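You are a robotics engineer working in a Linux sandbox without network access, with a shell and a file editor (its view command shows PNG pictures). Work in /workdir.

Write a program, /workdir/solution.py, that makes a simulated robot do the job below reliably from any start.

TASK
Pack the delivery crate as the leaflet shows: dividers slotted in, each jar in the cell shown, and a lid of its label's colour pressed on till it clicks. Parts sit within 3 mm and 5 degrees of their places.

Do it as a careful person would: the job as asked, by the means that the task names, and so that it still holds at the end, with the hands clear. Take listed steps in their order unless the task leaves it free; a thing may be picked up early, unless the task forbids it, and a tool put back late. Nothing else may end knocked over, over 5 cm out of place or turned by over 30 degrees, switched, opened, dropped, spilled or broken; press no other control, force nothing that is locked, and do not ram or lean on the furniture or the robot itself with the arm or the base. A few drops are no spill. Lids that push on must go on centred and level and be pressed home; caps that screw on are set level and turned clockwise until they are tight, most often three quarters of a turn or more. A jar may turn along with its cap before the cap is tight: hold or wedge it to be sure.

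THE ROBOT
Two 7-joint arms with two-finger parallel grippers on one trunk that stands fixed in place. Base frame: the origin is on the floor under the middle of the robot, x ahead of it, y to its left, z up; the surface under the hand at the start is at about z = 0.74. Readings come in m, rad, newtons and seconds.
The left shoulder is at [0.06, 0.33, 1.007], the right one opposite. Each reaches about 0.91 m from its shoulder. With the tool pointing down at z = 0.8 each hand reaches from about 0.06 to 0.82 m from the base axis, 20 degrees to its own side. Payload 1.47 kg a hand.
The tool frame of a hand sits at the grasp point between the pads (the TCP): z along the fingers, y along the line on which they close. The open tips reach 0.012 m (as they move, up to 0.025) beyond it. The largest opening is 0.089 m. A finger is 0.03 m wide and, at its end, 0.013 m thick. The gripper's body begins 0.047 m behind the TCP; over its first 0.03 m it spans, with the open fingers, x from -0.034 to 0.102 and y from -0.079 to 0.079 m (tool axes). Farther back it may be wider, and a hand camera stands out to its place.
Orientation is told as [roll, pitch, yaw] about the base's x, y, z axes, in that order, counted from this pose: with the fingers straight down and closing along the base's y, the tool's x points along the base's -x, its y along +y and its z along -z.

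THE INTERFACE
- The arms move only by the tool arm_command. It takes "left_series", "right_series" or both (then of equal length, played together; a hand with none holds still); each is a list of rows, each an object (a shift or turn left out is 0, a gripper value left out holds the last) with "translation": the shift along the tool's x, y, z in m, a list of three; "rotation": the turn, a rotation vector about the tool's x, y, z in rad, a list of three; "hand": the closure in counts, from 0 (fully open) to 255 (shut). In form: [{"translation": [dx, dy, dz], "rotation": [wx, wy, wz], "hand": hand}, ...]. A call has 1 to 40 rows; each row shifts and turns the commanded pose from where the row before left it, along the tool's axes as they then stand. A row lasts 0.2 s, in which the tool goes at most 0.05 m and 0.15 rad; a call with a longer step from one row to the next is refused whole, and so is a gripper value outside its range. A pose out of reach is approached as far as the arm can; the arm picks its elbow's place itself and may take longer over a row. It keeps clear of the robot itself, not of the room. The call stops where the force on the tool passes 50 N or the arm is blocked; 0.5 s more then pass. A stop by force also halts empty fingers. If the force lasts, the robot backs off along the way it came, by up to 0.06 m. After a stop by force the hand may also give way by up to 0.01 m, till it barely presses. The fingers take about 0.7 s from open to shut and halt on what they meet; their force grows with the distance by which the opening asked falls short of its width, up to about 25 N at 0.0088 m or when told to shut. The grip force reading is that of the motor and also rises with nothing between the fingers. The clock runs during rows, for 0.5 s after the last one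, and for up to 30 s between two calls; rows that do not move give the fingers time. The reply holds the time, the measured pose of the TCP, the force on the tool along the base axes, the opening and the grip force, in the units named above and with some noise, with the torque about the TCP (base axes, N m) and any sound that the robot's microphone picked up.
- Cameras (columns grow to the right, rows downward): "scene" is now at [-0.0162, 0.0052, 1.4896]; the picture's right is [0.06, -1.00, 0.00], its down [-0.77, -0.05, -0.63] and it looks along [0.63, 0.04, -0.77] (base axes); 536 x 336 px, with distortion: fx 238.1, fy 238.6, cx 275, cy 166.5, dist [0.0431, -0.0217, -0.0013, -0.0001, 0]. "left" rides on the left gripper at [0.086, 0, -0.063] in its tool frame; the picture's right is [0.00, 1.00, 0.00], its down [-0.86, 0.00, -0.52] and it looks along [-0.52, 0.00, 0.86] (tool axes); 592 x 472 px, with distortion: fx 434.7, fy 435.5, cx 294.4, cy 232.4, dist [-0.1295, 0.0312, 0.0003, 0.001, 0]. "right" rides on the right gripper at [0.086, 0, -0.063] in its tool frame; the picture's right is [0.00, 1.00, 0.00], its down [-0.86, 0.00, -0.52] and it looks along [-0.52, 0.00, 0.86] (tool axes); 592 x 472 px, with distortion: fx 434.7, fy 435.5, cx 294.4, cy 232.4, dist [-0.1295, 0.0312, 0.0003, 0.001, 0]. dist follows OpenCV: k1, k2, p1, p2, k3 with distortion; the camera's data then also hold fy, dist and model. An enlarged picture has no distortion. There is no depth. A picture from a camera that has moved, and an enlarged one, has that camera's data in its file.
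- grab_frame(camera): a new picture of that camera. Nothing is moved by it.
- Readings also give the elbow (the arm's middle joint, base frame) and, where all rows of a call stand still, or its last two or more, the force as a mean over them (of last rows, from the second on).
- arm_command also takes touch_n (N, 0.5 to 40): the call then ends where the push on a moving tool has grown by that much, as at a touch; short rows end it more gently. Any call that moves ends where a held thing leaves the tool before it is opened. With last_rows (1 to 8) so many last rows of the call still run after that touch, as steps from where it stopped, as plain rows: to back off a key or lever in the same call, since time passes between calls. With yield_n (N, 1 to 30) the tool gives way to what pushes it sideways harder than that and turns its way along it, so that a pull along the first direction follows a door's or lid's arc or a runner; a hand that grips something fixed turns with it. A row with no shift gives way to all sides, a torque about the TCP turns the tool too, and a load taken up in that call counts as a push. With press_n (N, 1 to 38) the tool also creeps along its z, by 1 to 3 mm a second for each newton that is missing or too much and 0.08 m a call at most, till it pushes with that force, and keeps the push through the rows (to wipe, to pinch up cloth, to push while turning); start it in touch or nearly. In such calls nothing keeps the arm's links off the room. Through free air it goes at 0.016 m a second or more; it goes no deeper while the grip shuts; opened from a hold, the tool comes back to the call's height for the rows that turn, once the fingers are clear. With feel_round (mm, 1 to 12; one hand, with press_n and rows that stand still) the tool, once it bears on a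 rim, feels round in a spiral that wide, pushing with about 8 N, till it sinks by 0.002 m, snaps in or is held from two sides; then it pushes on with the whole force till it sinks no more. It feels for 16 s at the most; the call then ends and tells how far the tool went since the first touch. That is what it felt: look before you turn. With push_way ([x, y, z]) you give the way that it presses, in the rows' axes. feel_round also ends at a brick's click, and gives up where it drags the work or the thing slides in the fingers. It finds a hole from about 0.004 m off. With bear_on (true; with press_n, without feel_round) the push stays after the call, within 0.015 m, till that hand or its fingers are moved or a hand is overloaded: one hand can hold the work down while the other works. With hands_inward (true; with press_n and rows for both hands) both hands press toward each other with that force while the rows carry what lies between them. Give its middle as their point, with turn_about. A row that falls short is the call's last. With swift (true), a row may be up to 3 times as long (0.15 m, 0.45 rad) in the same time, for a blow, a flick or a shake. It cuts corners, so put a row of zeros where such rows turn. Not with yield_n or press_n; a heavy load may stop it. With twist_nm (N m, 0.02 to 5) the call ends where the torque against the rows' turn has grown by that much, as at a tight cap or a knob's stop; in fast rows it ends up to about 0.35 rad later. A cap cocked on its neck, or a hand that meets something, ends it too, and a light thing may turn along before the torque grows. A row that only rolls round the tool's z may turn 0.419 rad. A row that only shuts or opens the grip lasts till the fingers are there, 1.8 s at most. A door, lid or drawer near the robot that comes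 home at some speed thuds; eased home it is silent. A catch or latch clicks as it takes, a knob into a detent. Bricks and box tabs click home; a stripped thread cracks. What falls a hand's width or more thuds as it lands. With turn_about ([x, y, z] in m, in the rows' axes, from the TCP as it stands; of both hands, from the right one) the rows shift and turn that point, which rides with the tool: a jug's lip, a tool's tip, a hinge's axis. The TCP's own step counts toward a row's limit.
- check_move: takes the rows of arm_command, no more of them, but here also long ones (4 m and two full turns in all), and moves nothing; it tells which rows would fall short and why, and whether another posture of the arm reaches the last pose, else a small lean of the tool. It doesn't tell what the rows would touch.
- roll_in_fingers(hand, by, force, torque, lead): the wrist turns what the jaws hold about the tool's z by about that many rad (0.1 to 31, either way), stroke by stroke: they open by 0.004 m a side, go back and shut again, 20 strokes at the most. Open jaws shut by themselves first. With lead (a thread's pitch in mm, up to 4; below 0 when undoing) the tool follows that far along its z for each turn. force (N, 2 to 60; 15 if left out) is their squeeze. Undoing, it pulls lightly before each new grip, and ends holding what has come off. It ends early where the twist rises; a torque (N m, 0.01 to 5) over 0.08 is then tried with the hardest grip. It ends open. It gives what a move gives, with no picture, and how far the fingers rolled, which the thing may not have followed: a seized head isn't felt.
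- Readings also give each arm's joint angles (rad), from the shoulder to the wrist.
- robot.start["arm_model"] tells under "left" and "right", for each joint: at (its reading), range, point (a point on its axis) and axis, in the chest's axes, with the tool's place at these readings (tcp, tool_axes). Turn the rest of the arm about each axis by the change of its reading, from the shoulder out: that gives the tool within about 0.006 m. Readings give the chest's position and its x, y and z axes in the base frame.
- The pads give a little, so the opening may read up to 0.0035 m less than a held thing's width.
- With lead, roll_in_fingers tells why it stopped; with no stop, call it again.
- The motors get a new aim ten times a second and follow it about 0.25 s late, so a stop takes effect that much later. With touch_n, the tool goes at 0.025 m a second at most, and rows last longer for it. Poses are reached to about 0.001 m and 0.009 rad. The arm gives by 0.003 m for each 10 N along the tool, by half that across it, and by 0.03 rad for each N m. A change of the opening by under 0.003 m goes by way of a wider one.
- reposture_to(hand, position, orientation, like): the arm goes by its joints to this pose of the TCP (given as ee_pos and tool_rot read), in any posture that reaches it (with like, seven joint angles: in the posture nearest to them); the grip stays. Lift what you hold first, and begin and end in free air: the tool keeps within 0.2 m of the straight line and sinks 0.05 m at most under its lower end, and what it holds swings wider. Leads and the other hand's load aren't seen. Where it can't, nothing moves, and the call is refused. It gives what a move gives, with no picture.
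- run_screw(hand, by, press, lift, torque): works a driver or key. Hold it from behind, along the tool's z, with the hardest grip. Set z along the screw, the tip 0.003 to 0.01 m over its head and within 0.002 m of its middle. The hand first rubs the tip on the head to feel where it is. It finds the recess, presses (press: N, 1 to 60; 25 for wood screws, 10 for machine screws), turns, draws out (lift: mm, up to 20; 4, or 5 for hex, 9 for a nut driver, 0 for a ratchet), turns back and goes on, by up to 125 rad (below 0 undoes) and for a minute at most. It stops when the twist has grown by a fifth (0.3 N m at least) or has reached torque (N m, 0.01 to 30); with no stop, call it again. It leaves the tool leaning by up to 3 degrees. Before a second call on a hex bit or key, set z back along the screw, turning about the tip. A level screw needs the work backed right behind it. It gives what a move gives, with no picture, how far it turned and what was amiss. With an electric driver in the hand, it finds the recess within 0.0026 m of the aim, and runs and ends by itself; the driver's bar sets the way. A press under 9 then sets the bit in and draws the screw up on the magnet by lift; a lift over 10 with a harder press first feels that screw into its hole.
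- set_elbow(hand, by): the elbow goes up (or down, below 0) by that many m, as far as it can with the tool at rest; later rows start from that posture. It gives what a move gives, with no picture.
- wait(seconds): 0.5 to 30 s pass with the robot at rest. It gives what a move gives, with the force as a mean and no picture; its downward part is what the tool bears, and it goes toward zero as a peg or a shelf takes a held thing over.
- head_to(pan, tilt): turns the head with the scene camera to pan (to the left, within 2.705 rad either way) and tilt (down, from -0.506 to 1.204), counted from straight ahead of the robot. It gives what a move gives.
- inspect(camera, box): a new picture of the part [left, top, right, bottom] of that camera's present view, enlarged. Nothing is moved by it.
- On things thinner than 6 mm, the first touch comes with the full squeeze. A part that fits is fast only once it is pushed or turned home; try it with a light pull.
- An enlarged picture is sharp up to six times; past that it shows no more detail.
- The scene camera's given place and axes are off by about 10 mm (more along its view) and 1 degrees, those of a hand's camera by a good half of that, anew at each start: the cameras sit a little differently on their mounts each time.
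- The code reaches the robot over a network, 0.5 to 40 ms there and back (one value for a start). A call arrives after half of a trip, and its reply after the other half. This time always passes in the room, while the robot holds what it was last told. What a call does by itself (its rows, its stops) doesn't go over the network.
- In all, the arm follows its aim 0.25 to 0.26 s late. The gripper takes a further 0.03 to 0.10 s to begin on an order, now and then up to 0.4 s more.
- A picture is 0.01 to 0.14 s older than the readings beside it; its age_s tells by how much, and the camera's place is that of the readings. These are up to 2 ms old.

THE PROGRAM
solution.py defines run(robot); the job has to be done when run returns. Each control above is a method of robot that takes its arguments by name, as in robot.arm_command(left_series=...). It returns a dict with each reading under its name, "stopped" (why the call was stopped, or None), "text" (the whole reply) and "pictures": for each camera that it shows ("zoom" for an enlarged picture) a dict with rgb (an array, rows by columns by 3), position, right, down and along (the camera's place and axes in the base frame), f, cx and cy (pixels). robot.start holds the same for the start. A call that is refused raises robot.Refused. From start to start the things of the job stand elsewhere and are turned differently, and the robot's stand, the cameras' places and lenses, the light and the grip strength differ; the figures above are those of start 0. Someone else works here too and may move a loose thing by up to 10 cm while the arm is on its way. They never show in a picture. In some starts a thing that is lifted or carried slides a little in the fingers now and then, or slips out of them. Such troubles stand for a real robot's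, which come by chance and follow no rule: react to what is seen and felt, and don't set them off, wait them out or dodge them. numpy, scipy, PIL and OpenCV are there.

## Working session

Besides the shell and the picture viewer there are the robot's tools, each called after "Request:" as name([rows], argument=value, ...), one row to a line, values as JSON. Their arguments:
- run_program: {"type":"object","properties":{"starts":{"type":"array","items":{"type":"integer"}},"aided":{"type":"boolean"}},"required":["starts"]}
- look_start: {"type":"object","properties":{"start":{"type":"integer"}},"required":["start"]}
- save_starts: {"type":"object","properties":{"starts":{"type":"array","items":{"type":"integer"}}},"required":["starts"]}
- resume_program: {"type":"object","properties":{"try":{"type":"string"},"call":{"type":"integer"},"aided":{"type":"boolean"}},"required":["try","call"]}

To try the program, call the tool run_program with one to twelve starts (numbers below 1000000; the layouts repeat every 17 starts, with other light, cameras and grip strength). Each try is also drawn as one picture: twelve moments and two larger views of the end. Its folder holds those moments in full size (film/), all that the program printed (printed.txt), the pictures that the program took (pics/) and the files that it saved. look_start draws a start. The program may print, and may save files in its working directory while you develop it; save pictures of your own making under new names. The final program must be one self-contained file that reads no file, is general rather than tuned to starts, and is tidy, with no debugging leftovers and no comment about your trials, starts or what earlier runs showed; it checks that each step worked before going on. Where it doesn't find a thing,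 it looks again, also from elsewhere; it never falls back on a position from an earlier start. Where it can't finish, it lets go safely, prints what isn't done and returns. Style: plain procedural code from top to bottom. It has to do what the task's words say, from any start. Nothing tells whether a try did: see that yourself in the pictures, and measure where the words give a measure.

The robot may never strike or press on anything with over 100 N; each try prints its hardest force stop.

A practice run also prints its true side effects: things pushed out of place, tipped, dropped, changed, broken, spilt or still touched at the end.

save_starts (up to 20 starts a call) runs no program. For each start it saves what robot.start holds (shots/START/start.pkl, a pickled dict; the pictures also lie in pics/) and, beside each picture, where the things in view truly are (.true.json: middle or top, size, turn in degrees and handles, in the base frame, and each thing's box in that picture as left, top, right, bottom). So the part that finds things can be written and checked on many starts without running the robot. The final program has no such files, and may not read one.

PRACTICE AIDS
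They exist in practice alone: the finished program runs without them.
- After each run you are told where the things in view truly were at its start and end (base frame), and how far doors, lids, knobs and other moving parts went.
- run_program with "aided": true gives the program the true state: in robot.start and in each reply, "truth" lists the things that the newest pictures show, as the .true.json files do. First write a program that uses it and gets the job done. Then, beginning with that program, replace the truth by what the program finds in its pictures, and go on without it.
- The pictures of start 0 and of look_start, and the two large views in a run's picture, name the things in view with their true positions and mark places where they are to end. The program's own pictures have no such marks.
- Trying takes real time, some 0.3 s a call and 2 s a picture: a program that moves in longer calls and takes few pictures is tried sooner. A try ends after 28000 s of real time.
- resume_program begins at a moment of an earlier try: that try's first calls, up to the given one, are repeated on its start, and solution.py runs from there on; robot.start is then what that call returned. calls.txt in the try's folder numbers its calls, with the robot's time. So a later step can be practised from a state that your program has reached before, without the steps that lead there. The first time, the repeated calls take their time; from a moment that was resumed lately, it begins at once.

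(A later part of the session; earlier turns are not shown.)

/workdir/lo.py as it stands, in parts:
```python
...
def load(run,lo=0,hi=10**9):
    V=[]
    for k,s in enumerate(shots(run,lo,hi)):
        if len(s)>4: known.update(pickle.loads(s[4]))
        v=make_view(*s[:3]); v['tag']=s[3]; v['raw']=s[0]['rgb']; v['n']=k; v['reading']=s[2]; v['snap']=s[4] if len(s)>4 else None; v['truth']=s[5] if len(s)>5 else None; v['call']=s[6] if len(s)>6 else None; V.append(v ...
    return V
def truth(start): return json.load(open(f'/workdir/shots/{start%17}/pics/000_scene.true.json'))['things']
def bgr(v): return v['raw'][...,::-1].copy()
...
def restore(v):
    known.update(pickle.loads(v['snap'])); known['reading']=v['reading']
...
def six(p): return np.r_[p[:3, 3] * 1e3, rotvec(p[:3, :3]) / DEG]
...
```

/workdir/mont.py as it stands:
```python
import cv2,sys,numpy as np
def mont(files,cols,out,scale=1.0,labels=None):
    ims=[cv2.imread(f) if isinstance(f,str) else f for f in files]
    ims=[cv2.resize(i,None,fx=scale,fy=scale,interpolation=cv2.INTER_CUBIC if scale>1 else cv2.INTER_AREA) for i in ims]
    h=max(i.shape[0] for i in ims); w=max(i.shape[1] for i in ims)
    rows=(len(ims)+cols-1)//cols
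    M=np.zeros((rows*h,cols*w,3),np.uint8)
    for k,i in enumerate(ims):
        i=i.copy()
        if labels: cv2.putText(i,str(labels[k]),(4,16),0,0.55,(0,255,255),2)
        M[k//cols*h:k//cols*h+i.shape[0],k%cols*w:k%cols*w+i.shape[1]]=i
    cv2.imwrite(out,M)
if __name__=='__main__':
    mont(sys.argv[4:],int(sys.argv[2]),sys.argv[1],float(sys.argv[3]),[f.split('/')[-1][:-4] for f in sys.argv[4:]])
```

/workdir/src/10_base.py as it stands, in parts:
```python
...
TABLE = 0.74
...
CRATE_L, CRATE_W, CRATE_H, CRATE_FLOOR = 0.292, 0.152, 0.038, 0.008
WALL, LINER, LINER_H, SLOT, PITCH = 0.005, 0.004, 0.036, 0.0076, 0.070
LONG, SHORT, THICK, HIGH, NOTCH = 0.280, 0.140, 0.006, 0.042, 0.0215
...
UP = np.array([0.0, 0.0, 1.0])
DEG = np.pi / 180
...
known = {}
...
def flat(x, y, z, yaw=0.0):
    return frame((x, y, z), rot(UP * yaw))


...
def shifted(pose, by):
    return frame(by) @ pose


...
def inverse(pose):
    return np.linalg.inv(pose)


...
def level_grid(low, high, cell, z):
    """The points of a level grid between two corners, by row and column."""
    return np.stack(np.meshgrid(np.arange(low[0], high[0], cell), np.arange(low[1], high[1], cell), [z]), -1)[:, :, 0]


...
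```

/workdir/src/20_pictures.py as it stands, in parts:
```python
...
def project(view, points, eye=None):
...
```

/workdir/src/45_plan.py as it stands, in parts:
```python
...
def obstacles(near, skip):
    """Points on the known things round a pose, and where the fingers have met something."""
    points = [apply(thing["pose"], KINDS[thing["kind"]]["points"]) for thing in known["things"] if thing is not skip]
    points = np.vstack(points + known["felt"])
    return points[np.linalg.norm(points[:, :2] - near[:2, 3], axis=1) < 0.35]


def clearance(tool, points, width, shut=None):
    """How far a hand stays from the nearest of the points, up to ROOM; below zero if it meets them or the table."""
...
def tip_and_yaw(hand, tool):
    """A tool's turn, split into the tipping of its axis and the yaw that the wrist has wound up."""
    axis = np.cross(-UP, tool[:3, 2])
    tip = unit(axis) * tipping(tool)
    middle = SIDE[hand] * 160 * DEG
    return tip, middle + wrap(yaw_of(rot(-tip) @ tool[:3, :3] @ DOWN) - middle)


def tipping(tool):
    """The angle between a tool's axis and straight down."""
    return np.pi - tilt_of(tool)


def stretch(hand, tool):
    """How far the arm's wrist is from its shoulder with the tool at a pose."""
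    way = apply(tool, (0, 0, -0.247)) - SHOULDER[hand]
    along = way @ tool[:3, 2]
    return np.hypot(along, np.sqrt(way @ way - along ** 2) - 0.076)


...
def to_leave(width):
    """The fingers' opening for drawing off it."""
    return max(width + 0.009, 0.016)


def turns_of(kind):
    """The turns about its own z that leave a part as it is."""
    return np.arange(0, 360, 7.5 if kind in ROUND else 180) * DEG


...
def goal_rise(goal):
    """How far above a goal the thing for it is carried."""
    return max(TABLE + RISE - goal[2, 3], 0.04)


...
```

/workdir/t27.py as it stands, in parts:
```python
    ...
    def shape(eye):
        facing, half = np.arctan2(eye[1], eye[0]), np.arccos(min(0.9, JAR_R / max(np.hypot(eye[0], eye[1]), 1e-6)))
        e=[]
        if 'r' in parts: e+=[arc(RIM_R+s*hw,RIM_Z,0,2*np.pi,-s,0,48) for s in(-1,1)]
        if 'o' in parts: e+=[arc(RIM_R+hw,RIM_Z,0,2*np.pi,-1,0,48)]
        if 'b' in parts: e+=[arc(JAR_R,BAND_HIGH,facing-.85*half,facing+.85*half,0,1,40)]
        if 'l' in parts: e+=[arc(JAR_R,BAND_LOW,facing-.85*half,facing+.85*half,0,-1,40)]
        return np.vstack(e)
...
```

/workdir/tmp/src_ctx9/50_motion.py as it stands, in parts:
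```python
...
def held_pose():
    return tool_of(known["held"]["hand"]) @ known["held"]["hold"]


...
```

```bash
cd /workdir && cat sh2.py; grep -n "" runs/021_start355/log.txt | sed -n 1,70p | cut -c1-200
```

```text
# python3 sh2.py RUN scale cols call call ...   shows views by call number with known things drawn
from lo import *
import re; N=[int(n) for c in sys.argv[4:] for n in re.findall(r'\d+',c)]; S=shots(sys.argv[1],min(N),max(N)); ims=[];labs=[]
calls=[c for c in sys.argv[4:]]
for s in S:
    if str(s[6]) in calls or str(s[6])+'d' in calls or any('-' in c and int(c.split('-')[0])<=s[6]<=int(c.split('-')[1]) for c in calls):
        known.update(pickle.loads(s[4])); known['reading']=s[2]; v=make_view(*s[:3]); im=s[0]['rgb'][...,::-1].copy()
        if str(s[6])+'d' in calls:
            for t in known['things']:
                if t['kind']=='leaflet': continue
                p=held_pose() if known['held'] and known['held']['thing'] is t else t['pose']
                try: draw(im,v,crate_shape if t['kind']=='crate' else KINDS[t['kind']]['shape'],p,bl=solids(p,t))
                except Exception as e: print(e)
        ims.append(im); labs.append('%d %s'%(s[6],s[3]))
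mont(ims,int(sys.argv[3]),'tmp/a.png',float(sys.argv[2]),labs)
1:  22.9 #9   short [ 2.5  -1.34  2.02 -0.09  0.18  0.13] [0.332, 0.7, 0.618, 1.141, -0.384, 1.414, 0.895]
2:  38.7 #19   short [-2.86 -2.04 -2.17  0.13 -0.15 -0.11] [0.503, -0.972, -0.733, 2.307, -0.59, 1.644, -1.588]
3:  63.5 #33   short [ 3.16 -5.47 -1.84  0.16 -0.15  0.26] [0.431, -0.89, -0.731, 2.292, -0.545, 1.587, -1.67]
4:  67.0 #36 cal [494.09 -55.91 739.93   0.     0.   -89.11] [0.94 0.98 0.92 0.82 0.97 0.96 0.97 0.98 0.93 0.98 0.98]
5:  67.0 #36 balance [1.1  1.   0.91] [1.12 1.   0.94] [1.03 1.   1.  ]
6:  67.0 #36 dots 0.49061844 0.08202189
7:  67.0 #37 plan ['yellow', 'red', 'green', 'blue', 'green', 'yellow', 'blue', 'red'] [869.81  19.36 742.   -22.89  22.92 -87.94]
8:  67.0 #38 rack [646.49 -50.2  746.02  -0.    -0.04 -90.09] 0.9860759493670886
9:  67.0 #39   crate [ 0.01  0.04 -0.01] [0.97]
10:  67.0 #39   thing long divider [ 0.03  0.05 -0.01 -0.   -0.02 -0.02] [0.95] z 746.0
11:  67.0 #39   thing short divider [ 0.06 -0.04  0.01  0.   -0.    0.05] [0.94] z 746.0
12:  67.0 #39   thing short divider [ 0.02 -0.1   0.01 -0.   -0.    0.01] [0.98] z 746.1
13:  67.0 #39   thing short divider [-0.04 -0.    0.   -0.   -0.    0.03] [1.] z 746.1
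14:  67.0 #40   tray left [607.13 263.84 740.     0.     0.    -0.13] 0.89
15:  67.0 #41   tray right [ 607.73 -359.3   740.     -0.     -0.      0.93] 1.00
16:  93.9 #43   short [-2.06  1.18  2.05 -0.22  0.13  0.06] [-0.372, -0.077, 0.417, 1.883, 0.035, 1.33, -1.531]
17:  98.9 #47   short [ 2.94  0.18  1.74  0.21 -0.17 -0.33] [-0.04, 0.791, 0.459, 0.702, -0.328, 1.695, -1.323]
18: 105.5 #51   short [ 1.09 -3.05 -1.74 -0.24  0.12  0.07] [-0.677, -0.595, 0.014, 2.34, 0.01, 1.401, -2.236]
19: 111.0 #54   short [ 2.16  3.11 -1.72  0.05  0.31 -0.14] [-0.375, -0.058, 0.435, 1.876, 0.024, 1.321, -1.518]
20: 116.2 #58   short [-3.11 -1.84 -1.35 -0.37  0.03  0.38] [-0.058, 0.728, 0.426, 0.82, -0.284, 1.639, -1.33]
21: 122.8 #62   short [ 1.48  3.04  1.72  0.14  0.03 -0.14] [-0.682, -0.597, 0.016, 2.334, 0.01, 1.407, -2.241]
22: 124.3 #63   found lid blue 0.92 [ 489. -256.]
23: 124.3 #63   found lid red 0.92 [ 681. -295.]
24: 124.3 #63   found lid blue 0.91 [ 684. -439.]
25: 124.3 #63   found lid red 0.90 [ 768. -190.]
26: 124.3 #63   found lid green 0.86 [ 588. -295.]
27: 124.3 #63   found lid yellow 0.86 [ 474. -442.]
28: 124.3 #63   found lid green 0.86 [ 585. -397.]
29: 124.3 #63   found lid yellow 0.84 [ 615. -577.]
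30: 124.3 #63   found jar blue 0.80 [714.  83.]
31: 124.3 #63   found jar blue 0.76 [603. 182.]
32: 124.3 #63   found jar red 0.72 [477. 347.]
33: 124.3 #63   found jar yellow 0.67 [582. 482.]
34: 124.3 #63   found jar green 0.67 [672. 347.]
35: 124.3 #63   found jar red 0.64 [507. 236.]
36: 124.3 #63   found jar green 0.64 [573. 362.]
37: 124.3 #63   found jar yellow 0.62 [603. 266.]
38: 124.3 #63   tray [-1.57  0.46  0.3 ] [1.   0.96 0.   0.53 0.63 0.   0.  ]
39: 124.3 #63   tray [-1.07  1.95  0.18] [1.   0.   0.61 0.   0.   0.81 0.86]
40: 154.8 #65   short [-4.42  1.85 -3.44 -0.3   0.23  0.33] [0.284, 0.895, 0.675, 0.909, -0.695, 1.588, -1.031]
41: 156.3 #67   thing long divider [-0.37  0.31 -0.03  0.    0.01  0.06] [0.92] z 746.0
42: 156.3 #67 grasp long divider None right [646.15 -49.83 786.98] lean 0 yaw -90 room 8.0
43: 163.8 #71   thing long divider [0.19 0.03 0.02 0.   0.02 0.05] [0.94] z 746.0
44: 170.9 #75   shut [ 1.09  0.84 -0.28] stop=None F=[-0.37, -0.18, 0.13] T=[0.0, -0.01, 0.01] w=5.9 g=23 
45: 173.8 #76 SLIP long divider [645.53 -50.2  851.3   -0.11   0.11 -90.2 ] stop=stopped in row 10 (right hand): the held thing left the tool; the commanded pose is now the measured one F=[-0.2, 0.0, 
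46: 173.8 #76 TROUBLE it slipped out of the fingers stopped in row 10 (right hand): the held thing left the tool; the commanded pose is now the measured one 
47: 180.8 #79   short [-2.17 -3.76  1.62  0.02 -0.1  -0.14] [-0.874, -0.6, 0.141, 2.332, 0.082, 1.405, -2.342]
48: 182.3 #81   crate [ 0.03  0.02 -0.01] [0.98]
49: 182.3 #81   thing short divider [ 0.21 -0.01  0.01  0.   -0.02  0.02] [0.96] z 746.1
50: 182.3 #81   thing short divider [ 0.2   0.05  0.01 -0.   -0.   -0.01] [0.99] z 746.1
51: 182.3 #81   thing short divider [ 0.22 -0.02  0.01 -0.    0.    0.03] [1.] z 746.1
52: 182.3 #82   tray left [607.09 263.78 740.     0.    -0.    -0.17] 0.83
53: 182.3 #83   tray right [ 607.72 -359.3   740.     -0.     -0.      0.93] 1.00
54: 202.5 #93   short [ 4.99  1.86 -2.01  0.01  0.19  0.1 ] [-0.106, 0.853, 0.691, 0.665, -0.508, 1.735, -1.269]
55: 209.1 #97   short [-3.04  1.65 -0.77 -0.18  0.02 -0.32] [-0.998, -0.632, 0.243, 2.347, 0.143, 1.412, -2.393]
56: 210.6 #98   found lid blue 0.92 [ 489. -256.]
57: 210.6 #98   found lid red 0.92 [ 684. -295.]
58: 210.6 #98   found lid blue 0.90 [ 684. -439.]
59: 210.6 #98   found lid red 0.90 [ 771. -190.]
60: 210.6 #98   found lid yellow 0.86 [ 471. -442.]
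61: 210.6 #98   found lid green 0.86 [ 588. -295.]
62: 210.6 #98   found lid green 0.86 [ 585. -397.]
63: 210.6 #98   found lid yellow 0.84 [ 615. -580.]
64: 210.6 #98   found jar blue 0.81 [714.  83.]
65: 210.6 #98   found jar blue 0.75 [603. 182.]
66: 210.6 #98   found jar red 0.71 [477. 347.]
67: 210.6 #98   found jar yellow 0.67 [582. 482.]
68: 210.6 #98   found jar green 0.66 [672. 347.]
69: 210.6 #98   found jar green 0.63 [573. 362.]
70: 210.6 #98   found jar red 0.63 [507. 236.]
```

```bash
cd /workdir && grep -E "stray|shove|TROUBLE|rests|from" runs/021_start355/log.txt | cut -c1-190 | head -50; python3 sh2.py 021_start355 0.8 3 98-112
```

```text
 173.8 #76 TROUBLE it slipped out of the fingers stopped in row 10 (right hand): the held thing left the tool; the commanded pose is now the measured one 
 210.6 #98   stray places long divider [593. -45.] [915. 378.] [592.  11.] [593. -47.] [884. 360.] [ 614. -171.] [646. -50.]
 257.9 #111   stray long divider [627.02 -47.85 743.22 -70.32 -71.22  68.69] [0.9  0.77 0.87 0.66 0.81] 0.80
 257.9 #111   stray long divider [585.17 -48.47 739.11  64.35  65.    72.55] [0.58 0.44 0.64 0.56 0.63] 0.57
 257.9 #111 shove long divider [627.02 -47.85 743.22 -70.32 -71.22  68.69] [-0.01  1.    0.  ] 0.03 right [ 608.85 -209.05  745.19] 14.323944878270606
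 298.9 #117   rests [-0.23  0.42  2.82 -0.12 -0.31  0.05] stop=stopped in row 7 (right hand): the force on the tool changed by as much as was asked; the commanded pose now lies on the row's 
 299.7 #118   from [0.17 0.32 4.32]
 302.8 #119   shoved [-0.93 35.72  5.12] None
 329.0 #132   stray long divider [585.39 -46.82 741.87 -66.88  64.96 -71.28] [0.47 0.45 0.53 0.56 0.47] 0.50
 329.0 #132   stray long divider [627.11 -46.29 744.34  72.18 -71.8  -66.52] [0.68 0.67 0.68 0.67 0.69] 0.68
 329.0 #132 shove long divider [627.11 -46.29 744.34  72.18 -71.8  -66.52] [ 0.01 -1.    0.  ] 0.03 right [605.23 114.46 749.66] 14.323944878270632
 375.3 #143   from [ 1.35 -0.02  0.15]
 378.4 #144   shoved [ -0.05 -36.12  -0.55] None
 402.0 #156   stray long divider [627.52 -47.07 744.79 -71.83 -72.14  68.19] [0.44 0.64 0.78 0.77 0.78] 0.68
 402.0 #156   stray long divider [585.64 -48.08 742.23  66.35  66.72  71.47] [0.28 0.43 0.58 0.58 0.55] 0.49
 402.0 #156 shove long divider [627.52 -47.07 744.79 -71.83 -72.14  68.19] [-0.01  1.    0.  ] 0.03 right [ 609.19 -208.27  745.19] 14.32394487827058
 431.6 #161   from [0.19 0.46 0.35]
 434.7 #162   shoved [-0.31 37.26 -0.05] None
 458.1 #173   stray long divider [626.49 -14.81 744.1   71.32 -70.31 -67.15] [0.68 0.62 0.72 0.68 0.51] 0.64
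 458.1 #173   stray long divider [584.66 -16.   743.71 -69.61  67.69 -68.89] [0.48 0.44 0.49 0.48 0.37] 0.45
 458.1 #173 TROUBLE there is no way to grip the long divider None 
 518.4 #198   stray places long divider [591.  -9.] [912. 378.] [590.  33.] [593. -33.] [608.  98.] [900. 386.] [604.  63.] [ 611. -122.] [ 369. -594.] [611. -86.] [626. -15.]
 559.2 #211   stray long divider [626.35 -14.66 743.74  71.39 -70.42 -67.33] [0.7  0.69 0.86 0.68 0.74] 0.73
 559.2 #211   stray long divider [584.67 -15.45 740.87 -66.19  64.15 -71.57] [0.53 0.44 0.67 0.53 0.56] 0.55
 559.2 #211 TROUBLE there is no way to grip the long divider None 
 615.6 #230   stray places long divider [591.  -8.] [912. 378.] [590.  33.] [593. -34.] [602.  20.] [ 334. -202.] [607.   4.] [602. -69.] [610. -30.] [626. -15.]
 652.4 #241   stray long divider [626.17 -14.7  743.01  70.84 -69.7  -68.07] [0.75 0.72 0.84 0.68 0.85] 0.77
 652.4 #241   stray long divider [584.17 -15.8  742.33 -68.68  67.94 -68.99] [0.58 0.53 0.67 0.49 0.64] 0.58
 652.4 #241 TROUBLE there is no way to grip the long divider None 
 709.5 #265   stray places long divider [591.  -9.] [913. 377.] [590.  33.] [593. -34.] [884. 360.] [ 387. -520.] [626. -15.]
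 746.3 #274   stray long divider [626.18 -14.53 744.35  72.3  -71.47 -66.33] [0.66 0.68 0.85 0.74 0.76] 0.74
 746.3 #274   stray long divider [584.34 -15.42 741.22 -66.53  64.42 -71.25] [0.45 0.49 0.67 0.64 0.57] 0.56
 746.3 #274 TROUBLE there is no way to grip the long divider None 
 797.3 #292   stray places long divider [591.  -8.] [912. 378.] [590.  33.] [593. -33.] [608.  99.] [901. 386.] [605.  64.] [ 611. -122.] [ 369. -592.] [611. -89.] [626. -15.]
 842.0 #301   stray long divider [626.28 -14.74 743.24  70.74 -69.6  -68.01] [0.78 0.8  0.92 0.65 0.76] 0.78
 842.0 #301   stray long divider [584.34 -15.63 741.96 -68.09  66.9  -69.67] [0.5  0.5  0.71 0.52 0.56] 0.56
 842.0 #301 TROUBLE there is no way to grip the long divider None 
 904.8 #318   stray places long divider [591.  -8.] [913. 377.] [590.  33.] [593. -34.] [602.  19.] [ 332. -207.] [607.   4.] [603. -68.] [609. -30.] [626. -15.]
 948.0 #327   stray long divider [626.33 -14.42 743.03  70.64 -69.58 -68.14] [0.75 0.71 0.8  0.69 0.87] 0.76
 948.0 #327   stray long divider [584.31 -15.6  742.33 -68.8   68.06 -68.93] [0.59 0.54 0.59 0.49 0.63] 0.57
 948.0 #327 TROUBLE there is no way to grip the long divider None 
```

View /workdir/tmp/a.png

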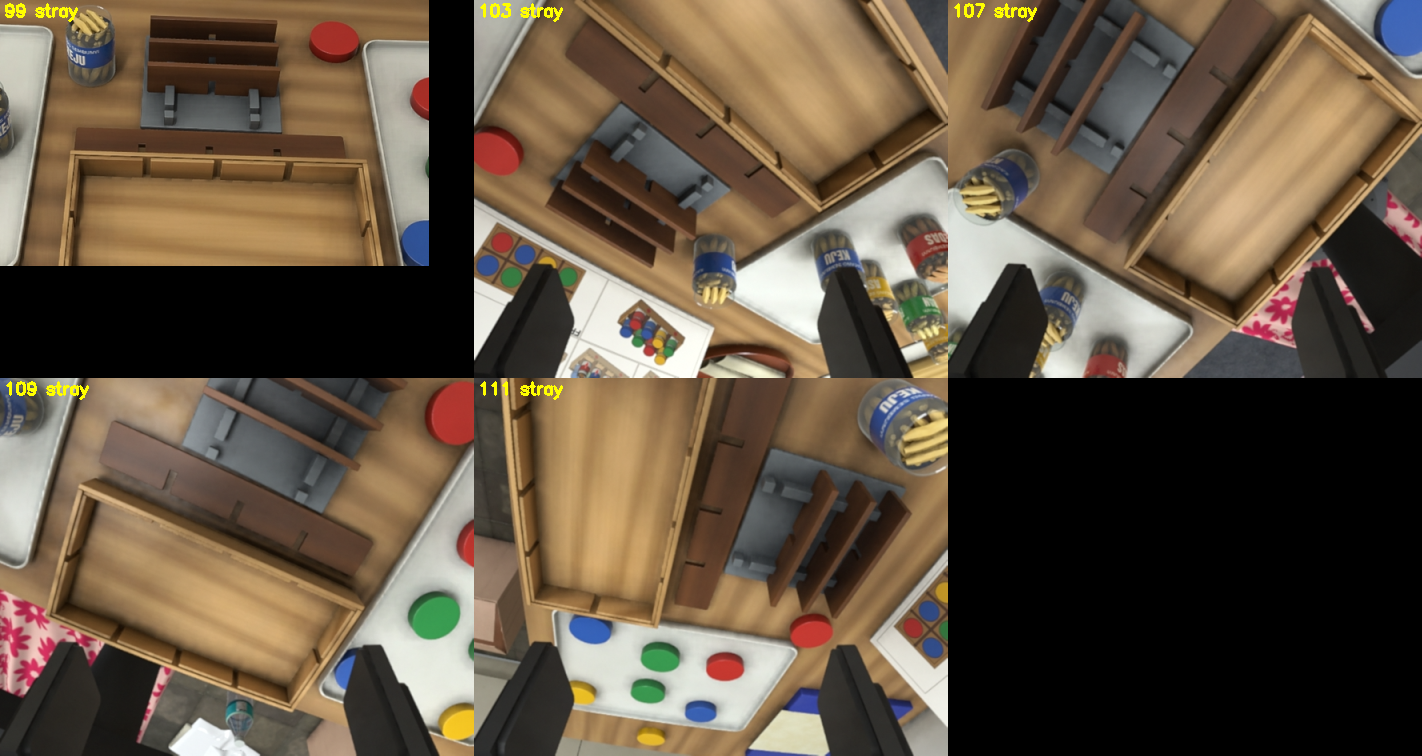

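```bash
cd /workdir; sed -n '/#14[0-9]/,$p' runs/021_start340/log.txt | cut -c1-200 | head -50; cat > t60.py <<'E'
exec(open("lo.py").read())
V=load('021_start340',150,180)
for v in V: print(v['call'],v['tag'],v['camera'])
v=[v for v in V if v['call']==177][0]; restore(v)
h=known['held']; print(six(h['hold']), six(held_pose()))
for k in range(3):
  goal=known['crate']['pose']@flat((k-1)*PITCH,0,CRATE_FLOOR,np.pi/2)
  for t in turns_of(h['thing']['kind']):
    tool=goal@flat(0,0,0,t)@inverse(h['hold'])
    print(k,six(tool)[:3],tipping(tool)/DEG,tip_and_yaw(h['hand'],tool)[1]/DEG,[stretch(h['hand'],shifted(tool,UP*u)) for u in (0,goal_rise(goal))],clearance(tool,obstacles(tool,h['thing']),to_leave(THICK),THICK))
E
python3 t60.py
```

```text
 284.8 #140    at 0.005 [-0.23 -0.22  4.65] False 0.01 F=[0.39, -0.06, -0.64] T=[0.01, -0.
 287.1 #141    floor [-0.23  0.08  0.35] True
 294.8 #147   crate [0.01 0.04 0.05] [0.94 0.97]
 294.8 #147   thing short divider [-0.14  0.02 -0.01  0.   -0.05  0.08] [0.98 0.89] z 748.0
 294.8 #147 PLACED short divider None [-0.19  0.11  0.06 -0.08 -0.01] 0.2 0.1
 299.4 #149   thing short divider [-0.56 -0.28  0.   -0.   -0.05  0.39] [0.9] z 745.9
 299.4 #149 grasp short divider None right [755.1  -96.88 792.99] lean 35 yaw -89 room 6.5
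 308.6 #153   thing short divider [-0.41 -0.67 -0.02 -0.    0.18  0.06] [0.96] z 745.9
 315.9 #157   shut [ 0.01 -0.79  0.48] stop=None F=[0.29, -0.09, 0.21] T=[0.02, -0.01, -0.02] w=6.1 g=21 
 326.1 #162   crate [-0.51  0.21 -0.12] [0.95 0.96]
 328.2 #164   try 0.0 0 [ 0.26 -0.28 44.74  0.09  0.01  0.12]
 331.5 #167    at 0.038 [ 0.36  0.02 44.44] True -0.00 F=[-0.29, 0.04, 0.22] T=[-0.01, 0.0
 340.3 #171    stay [0.4] 0.08
 340.3 #171    moved [ -0.01  -1.76 -18.87  -2.3   -0.03  -0.  ] [0.82] [0.4] 0.54
 340.3 #171    moved [ 0.04  0.05 -0.16  0.37 -0.02  0.04] [0.83] [0.82] 0.54
 340.3 #171    moved [-0.07 -0.27  0.23 -0.53  0.04 -0.07] [0.84] [0.83] 0.54
 340.3 #171   held [  3.13   0.01 -19.01   0.03  -4.05  -0.01] [0.84]
 350.0 #172 TROUBLE there is no room for the hand None 
 355.7 #175   short [-2.64  0.75 -1.57  0.    0.    0.  ] [-0.572, 0.089, 0.061, 2.094, 0.532, 1.325, -2.311]
 357.3 #177   crate [ 0.34 -0.22  0.1 ] [0.96]
 357.3 #177 TROUBLE the short divider cannot be passed to the other hand None 
 357.3 #178   crate [ 0.  0. -0.] [0.96]
 357.3 #178 TROUBLE the short divider cannot be passed to the other hand None 
 357.3 #179   crate [-0. -0.  0.] [0.96]
 357.3 #179 TROUBLE the short divider cannot be passed to the other hand None 
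 357.3 #180   crate [ 0.  0. -0.] [0.96]
 357.3 #180 TROUBLE the short divider cannot be passed to the other hand None 
 357.3 #181   crate [-0. -0. -0.] [0.96]
 357.3 #181 TROUBLE the short divider cannot be passed to the other hand None 
 357.3 #182   crate [-0.  0.  0.] [0.96]
 357.3 #182 TROUBLE the short divider cannot be passed to the other hand None 
 364.5 #184   short [ 2.37 -1.25  2.01  0.13 -0.03 -0.33] [-0.024, 1.023, 0.346, 0.834, 0.41, 1.236, -1.552]
153 hover right
161 over right
162 over scene
171 faceon scene
177 zc scene
178 zc scene
179 zc scene
180 zc scene
[ -1.48   0.01  80.34  -0.   140.84  -0.04] [ 469.81 -386.04  863.4    -3.5    -3.4   -89.88]
0 [548.78  10.64 811.15] 39.16453440229065 0.1037117521497446 [np.float64(0.6674989651417474), np.float64(0.6804655471603192)] -0.0007630445743091463
0 [449.59  10.42 811.15] 39.164558119469284 -179.89629640922652 [np.float64(0.34300078903793274), np.float64(0.3493093365600693)] -0.0004916021124977774
1 [548.91 -59.36 811.15] 39.16453440229065 0.1037117521497446 [np.float64(0.6390430091661834), np.float64(0.6530011925010017)] -8.670311425506075e-05
1 [449.71 -59.58 811.15] 39.164558119469284 -179.89629640922652 [np.float64(0.29011561842664924), np.float64(0.29609348090563675)] -0.00013165778663468478
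2 [ 549.03 -129.36  811.15] 39.16453440229065 0.1037117521497446 [np.float64(0.6164277413873395), np.float64(0.6312972895705664)] 0.008
2 [ 449.84 -129.58  811.15] 39.164558119469284 -179.89629640922652 [np.float64(0.24445893876996702), np.float64(0.2493792731803976)] 0.008
```

```bash
cd /workdir && cat > t61.py <<'E'
exec(open("lo.py").read())
for s in range(17):
    T=truth(s)
    if s==0: print([ (t['name'],t.get('size')) for t in T if not any(k in t['name'] for k in ('jar','lid'))])
    f=lambda n:[t for t in T if n in t['name']]
    c=f('crate')[0]; l=f('long divider')[0]
    print(s,'crate',np.round(c['centre'][:2],3),round(c.get('turn',0) if 'turn' in c else 0,1),'long',np.round(l['centre'][:2],3), 'gap %.0f'%((l['centre'][0]-c['centre'][0]-0.076)*1e3), [np.round(t['centre'][:2],3) for t in f('tray')])
E
python3 t61.py; cat src/35_shapes.py | sed -n 1,140p | grep -n -A16 -E "def hand_boxes|def finger_reach|def rack_|def crate_boxes"; grep -n -A12 "def rack_places" src/*.py
```

```text
[('delivery crate', [0.292, 0.152, 0.038]), ('long divider', [0.28, 0.006, 0.042]), ('short divider', [0.14, 0.006, 0.042]), ('short divider', [0.14, 0.006, 0.042]), ('short divider', [0.14, 0.006, 0.042])]
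0 crate [ 0.5  -0.06] 0 long [ 0.65 -0.05] gap 71 []
1 crate [ 0.52 -0.05] 0 long [ 0.64 -0.04] gap 42 []
2 crate [ 0.51 -0.01] 0 long [0.64 0.01] gap 55 []
3 crate [0.51 0.04] 0 long [0.65 0.05] gap 65 []
4 crate [ 0.52 -0.05] 0 long [ 0.64 -0.04] gap 41 []
5 crate [0.47 0.04] 0 long [0.59 0.05] gap 44 []
6 crate [0.52 0.05] 0 long [0.64 0.06] gap 47 []
7 crate [0.53 0.04] 0 long [0.65 0.05] gap 45 []
8 crate [0.47 0.  ] 0 long [0.59 0.01] gap 47 []
9 crate [ 0.52 -0.06] 0 long [ 0.65 -0.05] gap 52 []
10 crate [ 0.46 -0.1 ] 0 long [ 0.6 -0.1] gap 63 []
11 crate [0.48 0.04] 0 long [0.6  0.05] gap 36 []
12 crate [ 0.51 -0.05] 0 long [ 0.64 -0.04] gap 55 []
13 crate [ 0.45 -0.06] 0 long [ 0.6  -0.04] gap 76 []
14 crate [0.5  0.02] 0 long [0.64 0.01] gap 63 []
15 crate [ 0.49 -0.06] 0 long [ 0.65 -0.05] gap 76 []
16 crate [ 0.45 -0.  ] 0 long [0.6 0. ] gap 67 []
3:def crate_boxes(pose, shrink=0.0):
4-    """The four walls with their liners."""
5-    a, b, boxes = CRATE_L / 2 - shrink, CRATE_W / 2 - shrink, []
6-    deep, top = WALL + LINER - 2 * shrink, (LINER_H - shrink if shrink else CRATE_H)
7-    for s in (-1, 1):
8-        boxes += [box(pose, (-a, s * b, 0), (a, s * (b - deep), top)), box(pose, (s * a, -b, 0), (s * (a - deep), b, top))]
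9-    return boxes
10-
11-
12-def crate_shape(eye):
13-    """The rim's outer edge, the liners' inner edge and the sides of the slots."""
14-    bevel = 0.00025
15-    a, b, rim = CRATE_L / 2 - bevel, CRATE_W / 2 - bevel, CRATE_H - bevel
16-    c, d = CRATE_L / 2 - WALL - LINER + bevel, CRATE_W / 2 - WALL - LINER + bevel
17-    top, gap, low = LINER_H - bevel, SLOT / 2 + bevel, CRATE_FLOOR + 0.006
18-    edges = []
19-    for s in (-1, 1):
--
44:def rack_boxes(pose):
45-    """The rack's plate and its two rails, from the pose of the long divider in it."""
46-    near, far = -0.015, 3 * RACK_PITCH + 0.015
47-    rails = [box(pose, (s * RAIL_ASIDE - 0.005, near, 0), (s * RAIL_ASIDE + 0.005, far, RAIL_H)) for s in (-1, 1)]
48-    return rails + [box(pose, (-0.075, near, -RACK_FLOOR), (0.075, far, 0))]
49-
50-
51-def divider_pieces(length):
52-    """A divider as rectangles (x from, x to, z from, z to): the long one is notched from above, a short one from below."""
53-    notches, (low, high) = ((-PITCH, 0, PITCH), (0, HIGH - NOTCH)) if length == LONG else ((0,), (NOTCH, HIGH))
54-    cuts = [-length / 2] + [x + s * SLOT / 2 for x in notches for s in (-1, 1)] + [length / 2]
55-    return [(a, b, low, high) if k % 2 else (a, b, 0, HIGH) for k, (a, b) in enumerate(zip(cuts, cuts[1:]))]
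56-
57-
58-def divider_boxes(length, pose, shrink=0.0):
59-    return [box(pose, (a + shrink, -THICK / 2 + shrink, low + shrink), (b - shrink, THICK / 2 - shrink, high - shrink))
60-            for a, b, low, high in divider_pieces(length)]
src/40_find.py:129:def rack_places(rack):
src/40_find.py-130-    """The dividers' kinds and poses in the rack, from the long one's pose."""
src/40_find.py-131-    return [("short divider" if k else "long divider", rack @ frame((0, k * RACK_PITCH, 0))) for k in range(4)]
src/40_find.py-132-
src/40_find.py-133-
src/40_find.py-134-def rack_shape(eye):
src/40_find.py-135-    places, edges = rack_places(np.eye(4)), []
src/40_find.py-136-    for kind, pose in places:
src/40_find.py-137-        part = KINDS[kind]["shape"](eye - pose[:3, 3])
src/40_find.py-138-        part[:, :3] += pose[:3, 3]
src/40_find.py-139-        others = [one for other, at in places if at is not pose for one in KINDS[other]["boxes"](at)]
src/40_find.py-140-        edges.append(part[(part[:, 2] > 0.016) & ~hidden(part[:, :3], eye, others)])
src/40_find.py-141-    return np.vstack(edges)
```

View /workdir/start0/pics/000_scene.png

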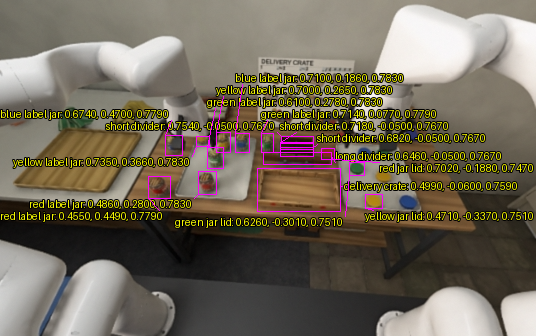

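```bash
cd /workdir && cat > t62.py <<'E'
exec(open("lo.py").read())
ims=[]
for run in sorted(glob.glob('runs/021_*')):
    run=run[5:]
    V=load(run,30,70); v=[v for v in V if v['tag']=='zc'][-1]; restore(v)
    c=known['crate']['pose'][:3,3]
    g=level_grid((c[0]-0.16,c[1]-0.2),(c[0]+0.04,c[1]+0.2),0.001,TABLE)
    px=project(v,g.reshape(-1,3)).reshape(*g.shape[:2],2).astype(np.float32)
    im=cv2.remap(bgr(v),px[...,0],px[...,1],cv2.INTER_LINEAR)
    for x in (84-40,84-20,84): im[::6,x]=(0,255,0)
    ims.append(np.ascontiguousarray(im.transpose(1,0,2)[::-1,::-1]))
mont(ims,3,'tmp/a.png',1.0,[r[-3:] for r in sorted(glob.glob('runs/021_*'))])
E
python3 t62.py; grep -n -A24 "def hand_boxes" src/*.py; grep -n -A6 "def finger_reach" src/*.py
```

```text
src/20_pictures.py:85:def hand_boxes(tool, width, grow=0.0, shut=None):
src/20_pictures.py-86-    """Body, camera, wrist, plug, fingers and knuckles of a hand, with the room that they sweep in shutting to a width."""
src/20_pictures.py-87-    shut = width if shut is None else shut
src/20_pictures.py-88-    tip, g = finger_reach(shut), np.full(3, grow)
src/20_pictures.py-89-    parts = [((-0.038, -0.079, -0.15), (0.038, 0.079, -0.047)), ((0.03, -0.045, -0.11), (0.105, 0.045, -0.047)),
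src/20_pictures.py-90-             ((-0.055, -0.055, -0.29), (0.055, 0.055, -0.15)), ((-0.062, -0.03, -0.16), (-0.03, 0.03, -0.1))]
src/20_pictures.py-91-    for s in (-1, 1):
src/20_pictures.py-92-        parts.append(((-0.015, s * shut / 2, tip - 0.04), (0.015, s * (width / 2 + 0.013), tip)))
src/20_pictures.py-93-        parts.append(((-0.018, s * shut / 2, -0.06), (0.018, s * (width / 2 + 0.034), tip - 0.04)))
src/20_pictures.py-94-    return [box(tool, np.minimum(a, b) - g, np.maximum(a, b) + g) for a, b in parts]
src/20_pictures.py-95-
src/20_pictures.py-96-
src/20_pictures.py-97-def hands_in(view):
src/20_pictures.py-98-    """The boxes of the hands and arms that may cover something in a view."""
src/20_pictures.py-99-    boxes = []
src/20_pictures.py-100-    for hand in SIDE:
src/20_pictures.py-101-        tool, elbow = view["tools"][hand], view["elbows"][hand]
src/20_pictures.py-102-        parts = hand_boxes(tool, view["widths"][hand], 0.0015)
src/20_pictures.py-103-        arm = [beam(SHOULDER[hand], elbow, 0.07), beam(elbow, apply(tool, (0, 0, -0.27)), 0.06)]
src/20_pictures.py-104-        boxes += parts[4:] if hand == view["camera"] else parts + arm
src/20_pictures.py-105-    return boxes
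src/20_pictures.py-106-
src/20_pictures.py-107-
src/20_pictures.py-108-def channel(view, name):
src/20_pictures.py-109-    """An image in which the named kind of thing stands out. Its brightness is linear where edges must be exact."""
src/20_pictures.py:80:def finger_reach(width):
src/20_pictures.py-81-    """How far the finger tips stand beyond the TCP at an opening."""
src/20_pictures.py-82-    return np.interp(width, [0, 0.025, 0.05, 0.07, 0.089], [0.025, 0.025, 0.0225, 0.0185, 0.012])
src/20_pictures.py-83-
src/20_pictures.py-84-
src/20_pictures.py-85-def hand_boxes(tool, width, grow=0.0, shut=None):
src/20_pictures.py-86-    """Body, camera, wrist, plug, fingers and knuckles of a hand, with the room that they sweep in shutting to a width."""
```

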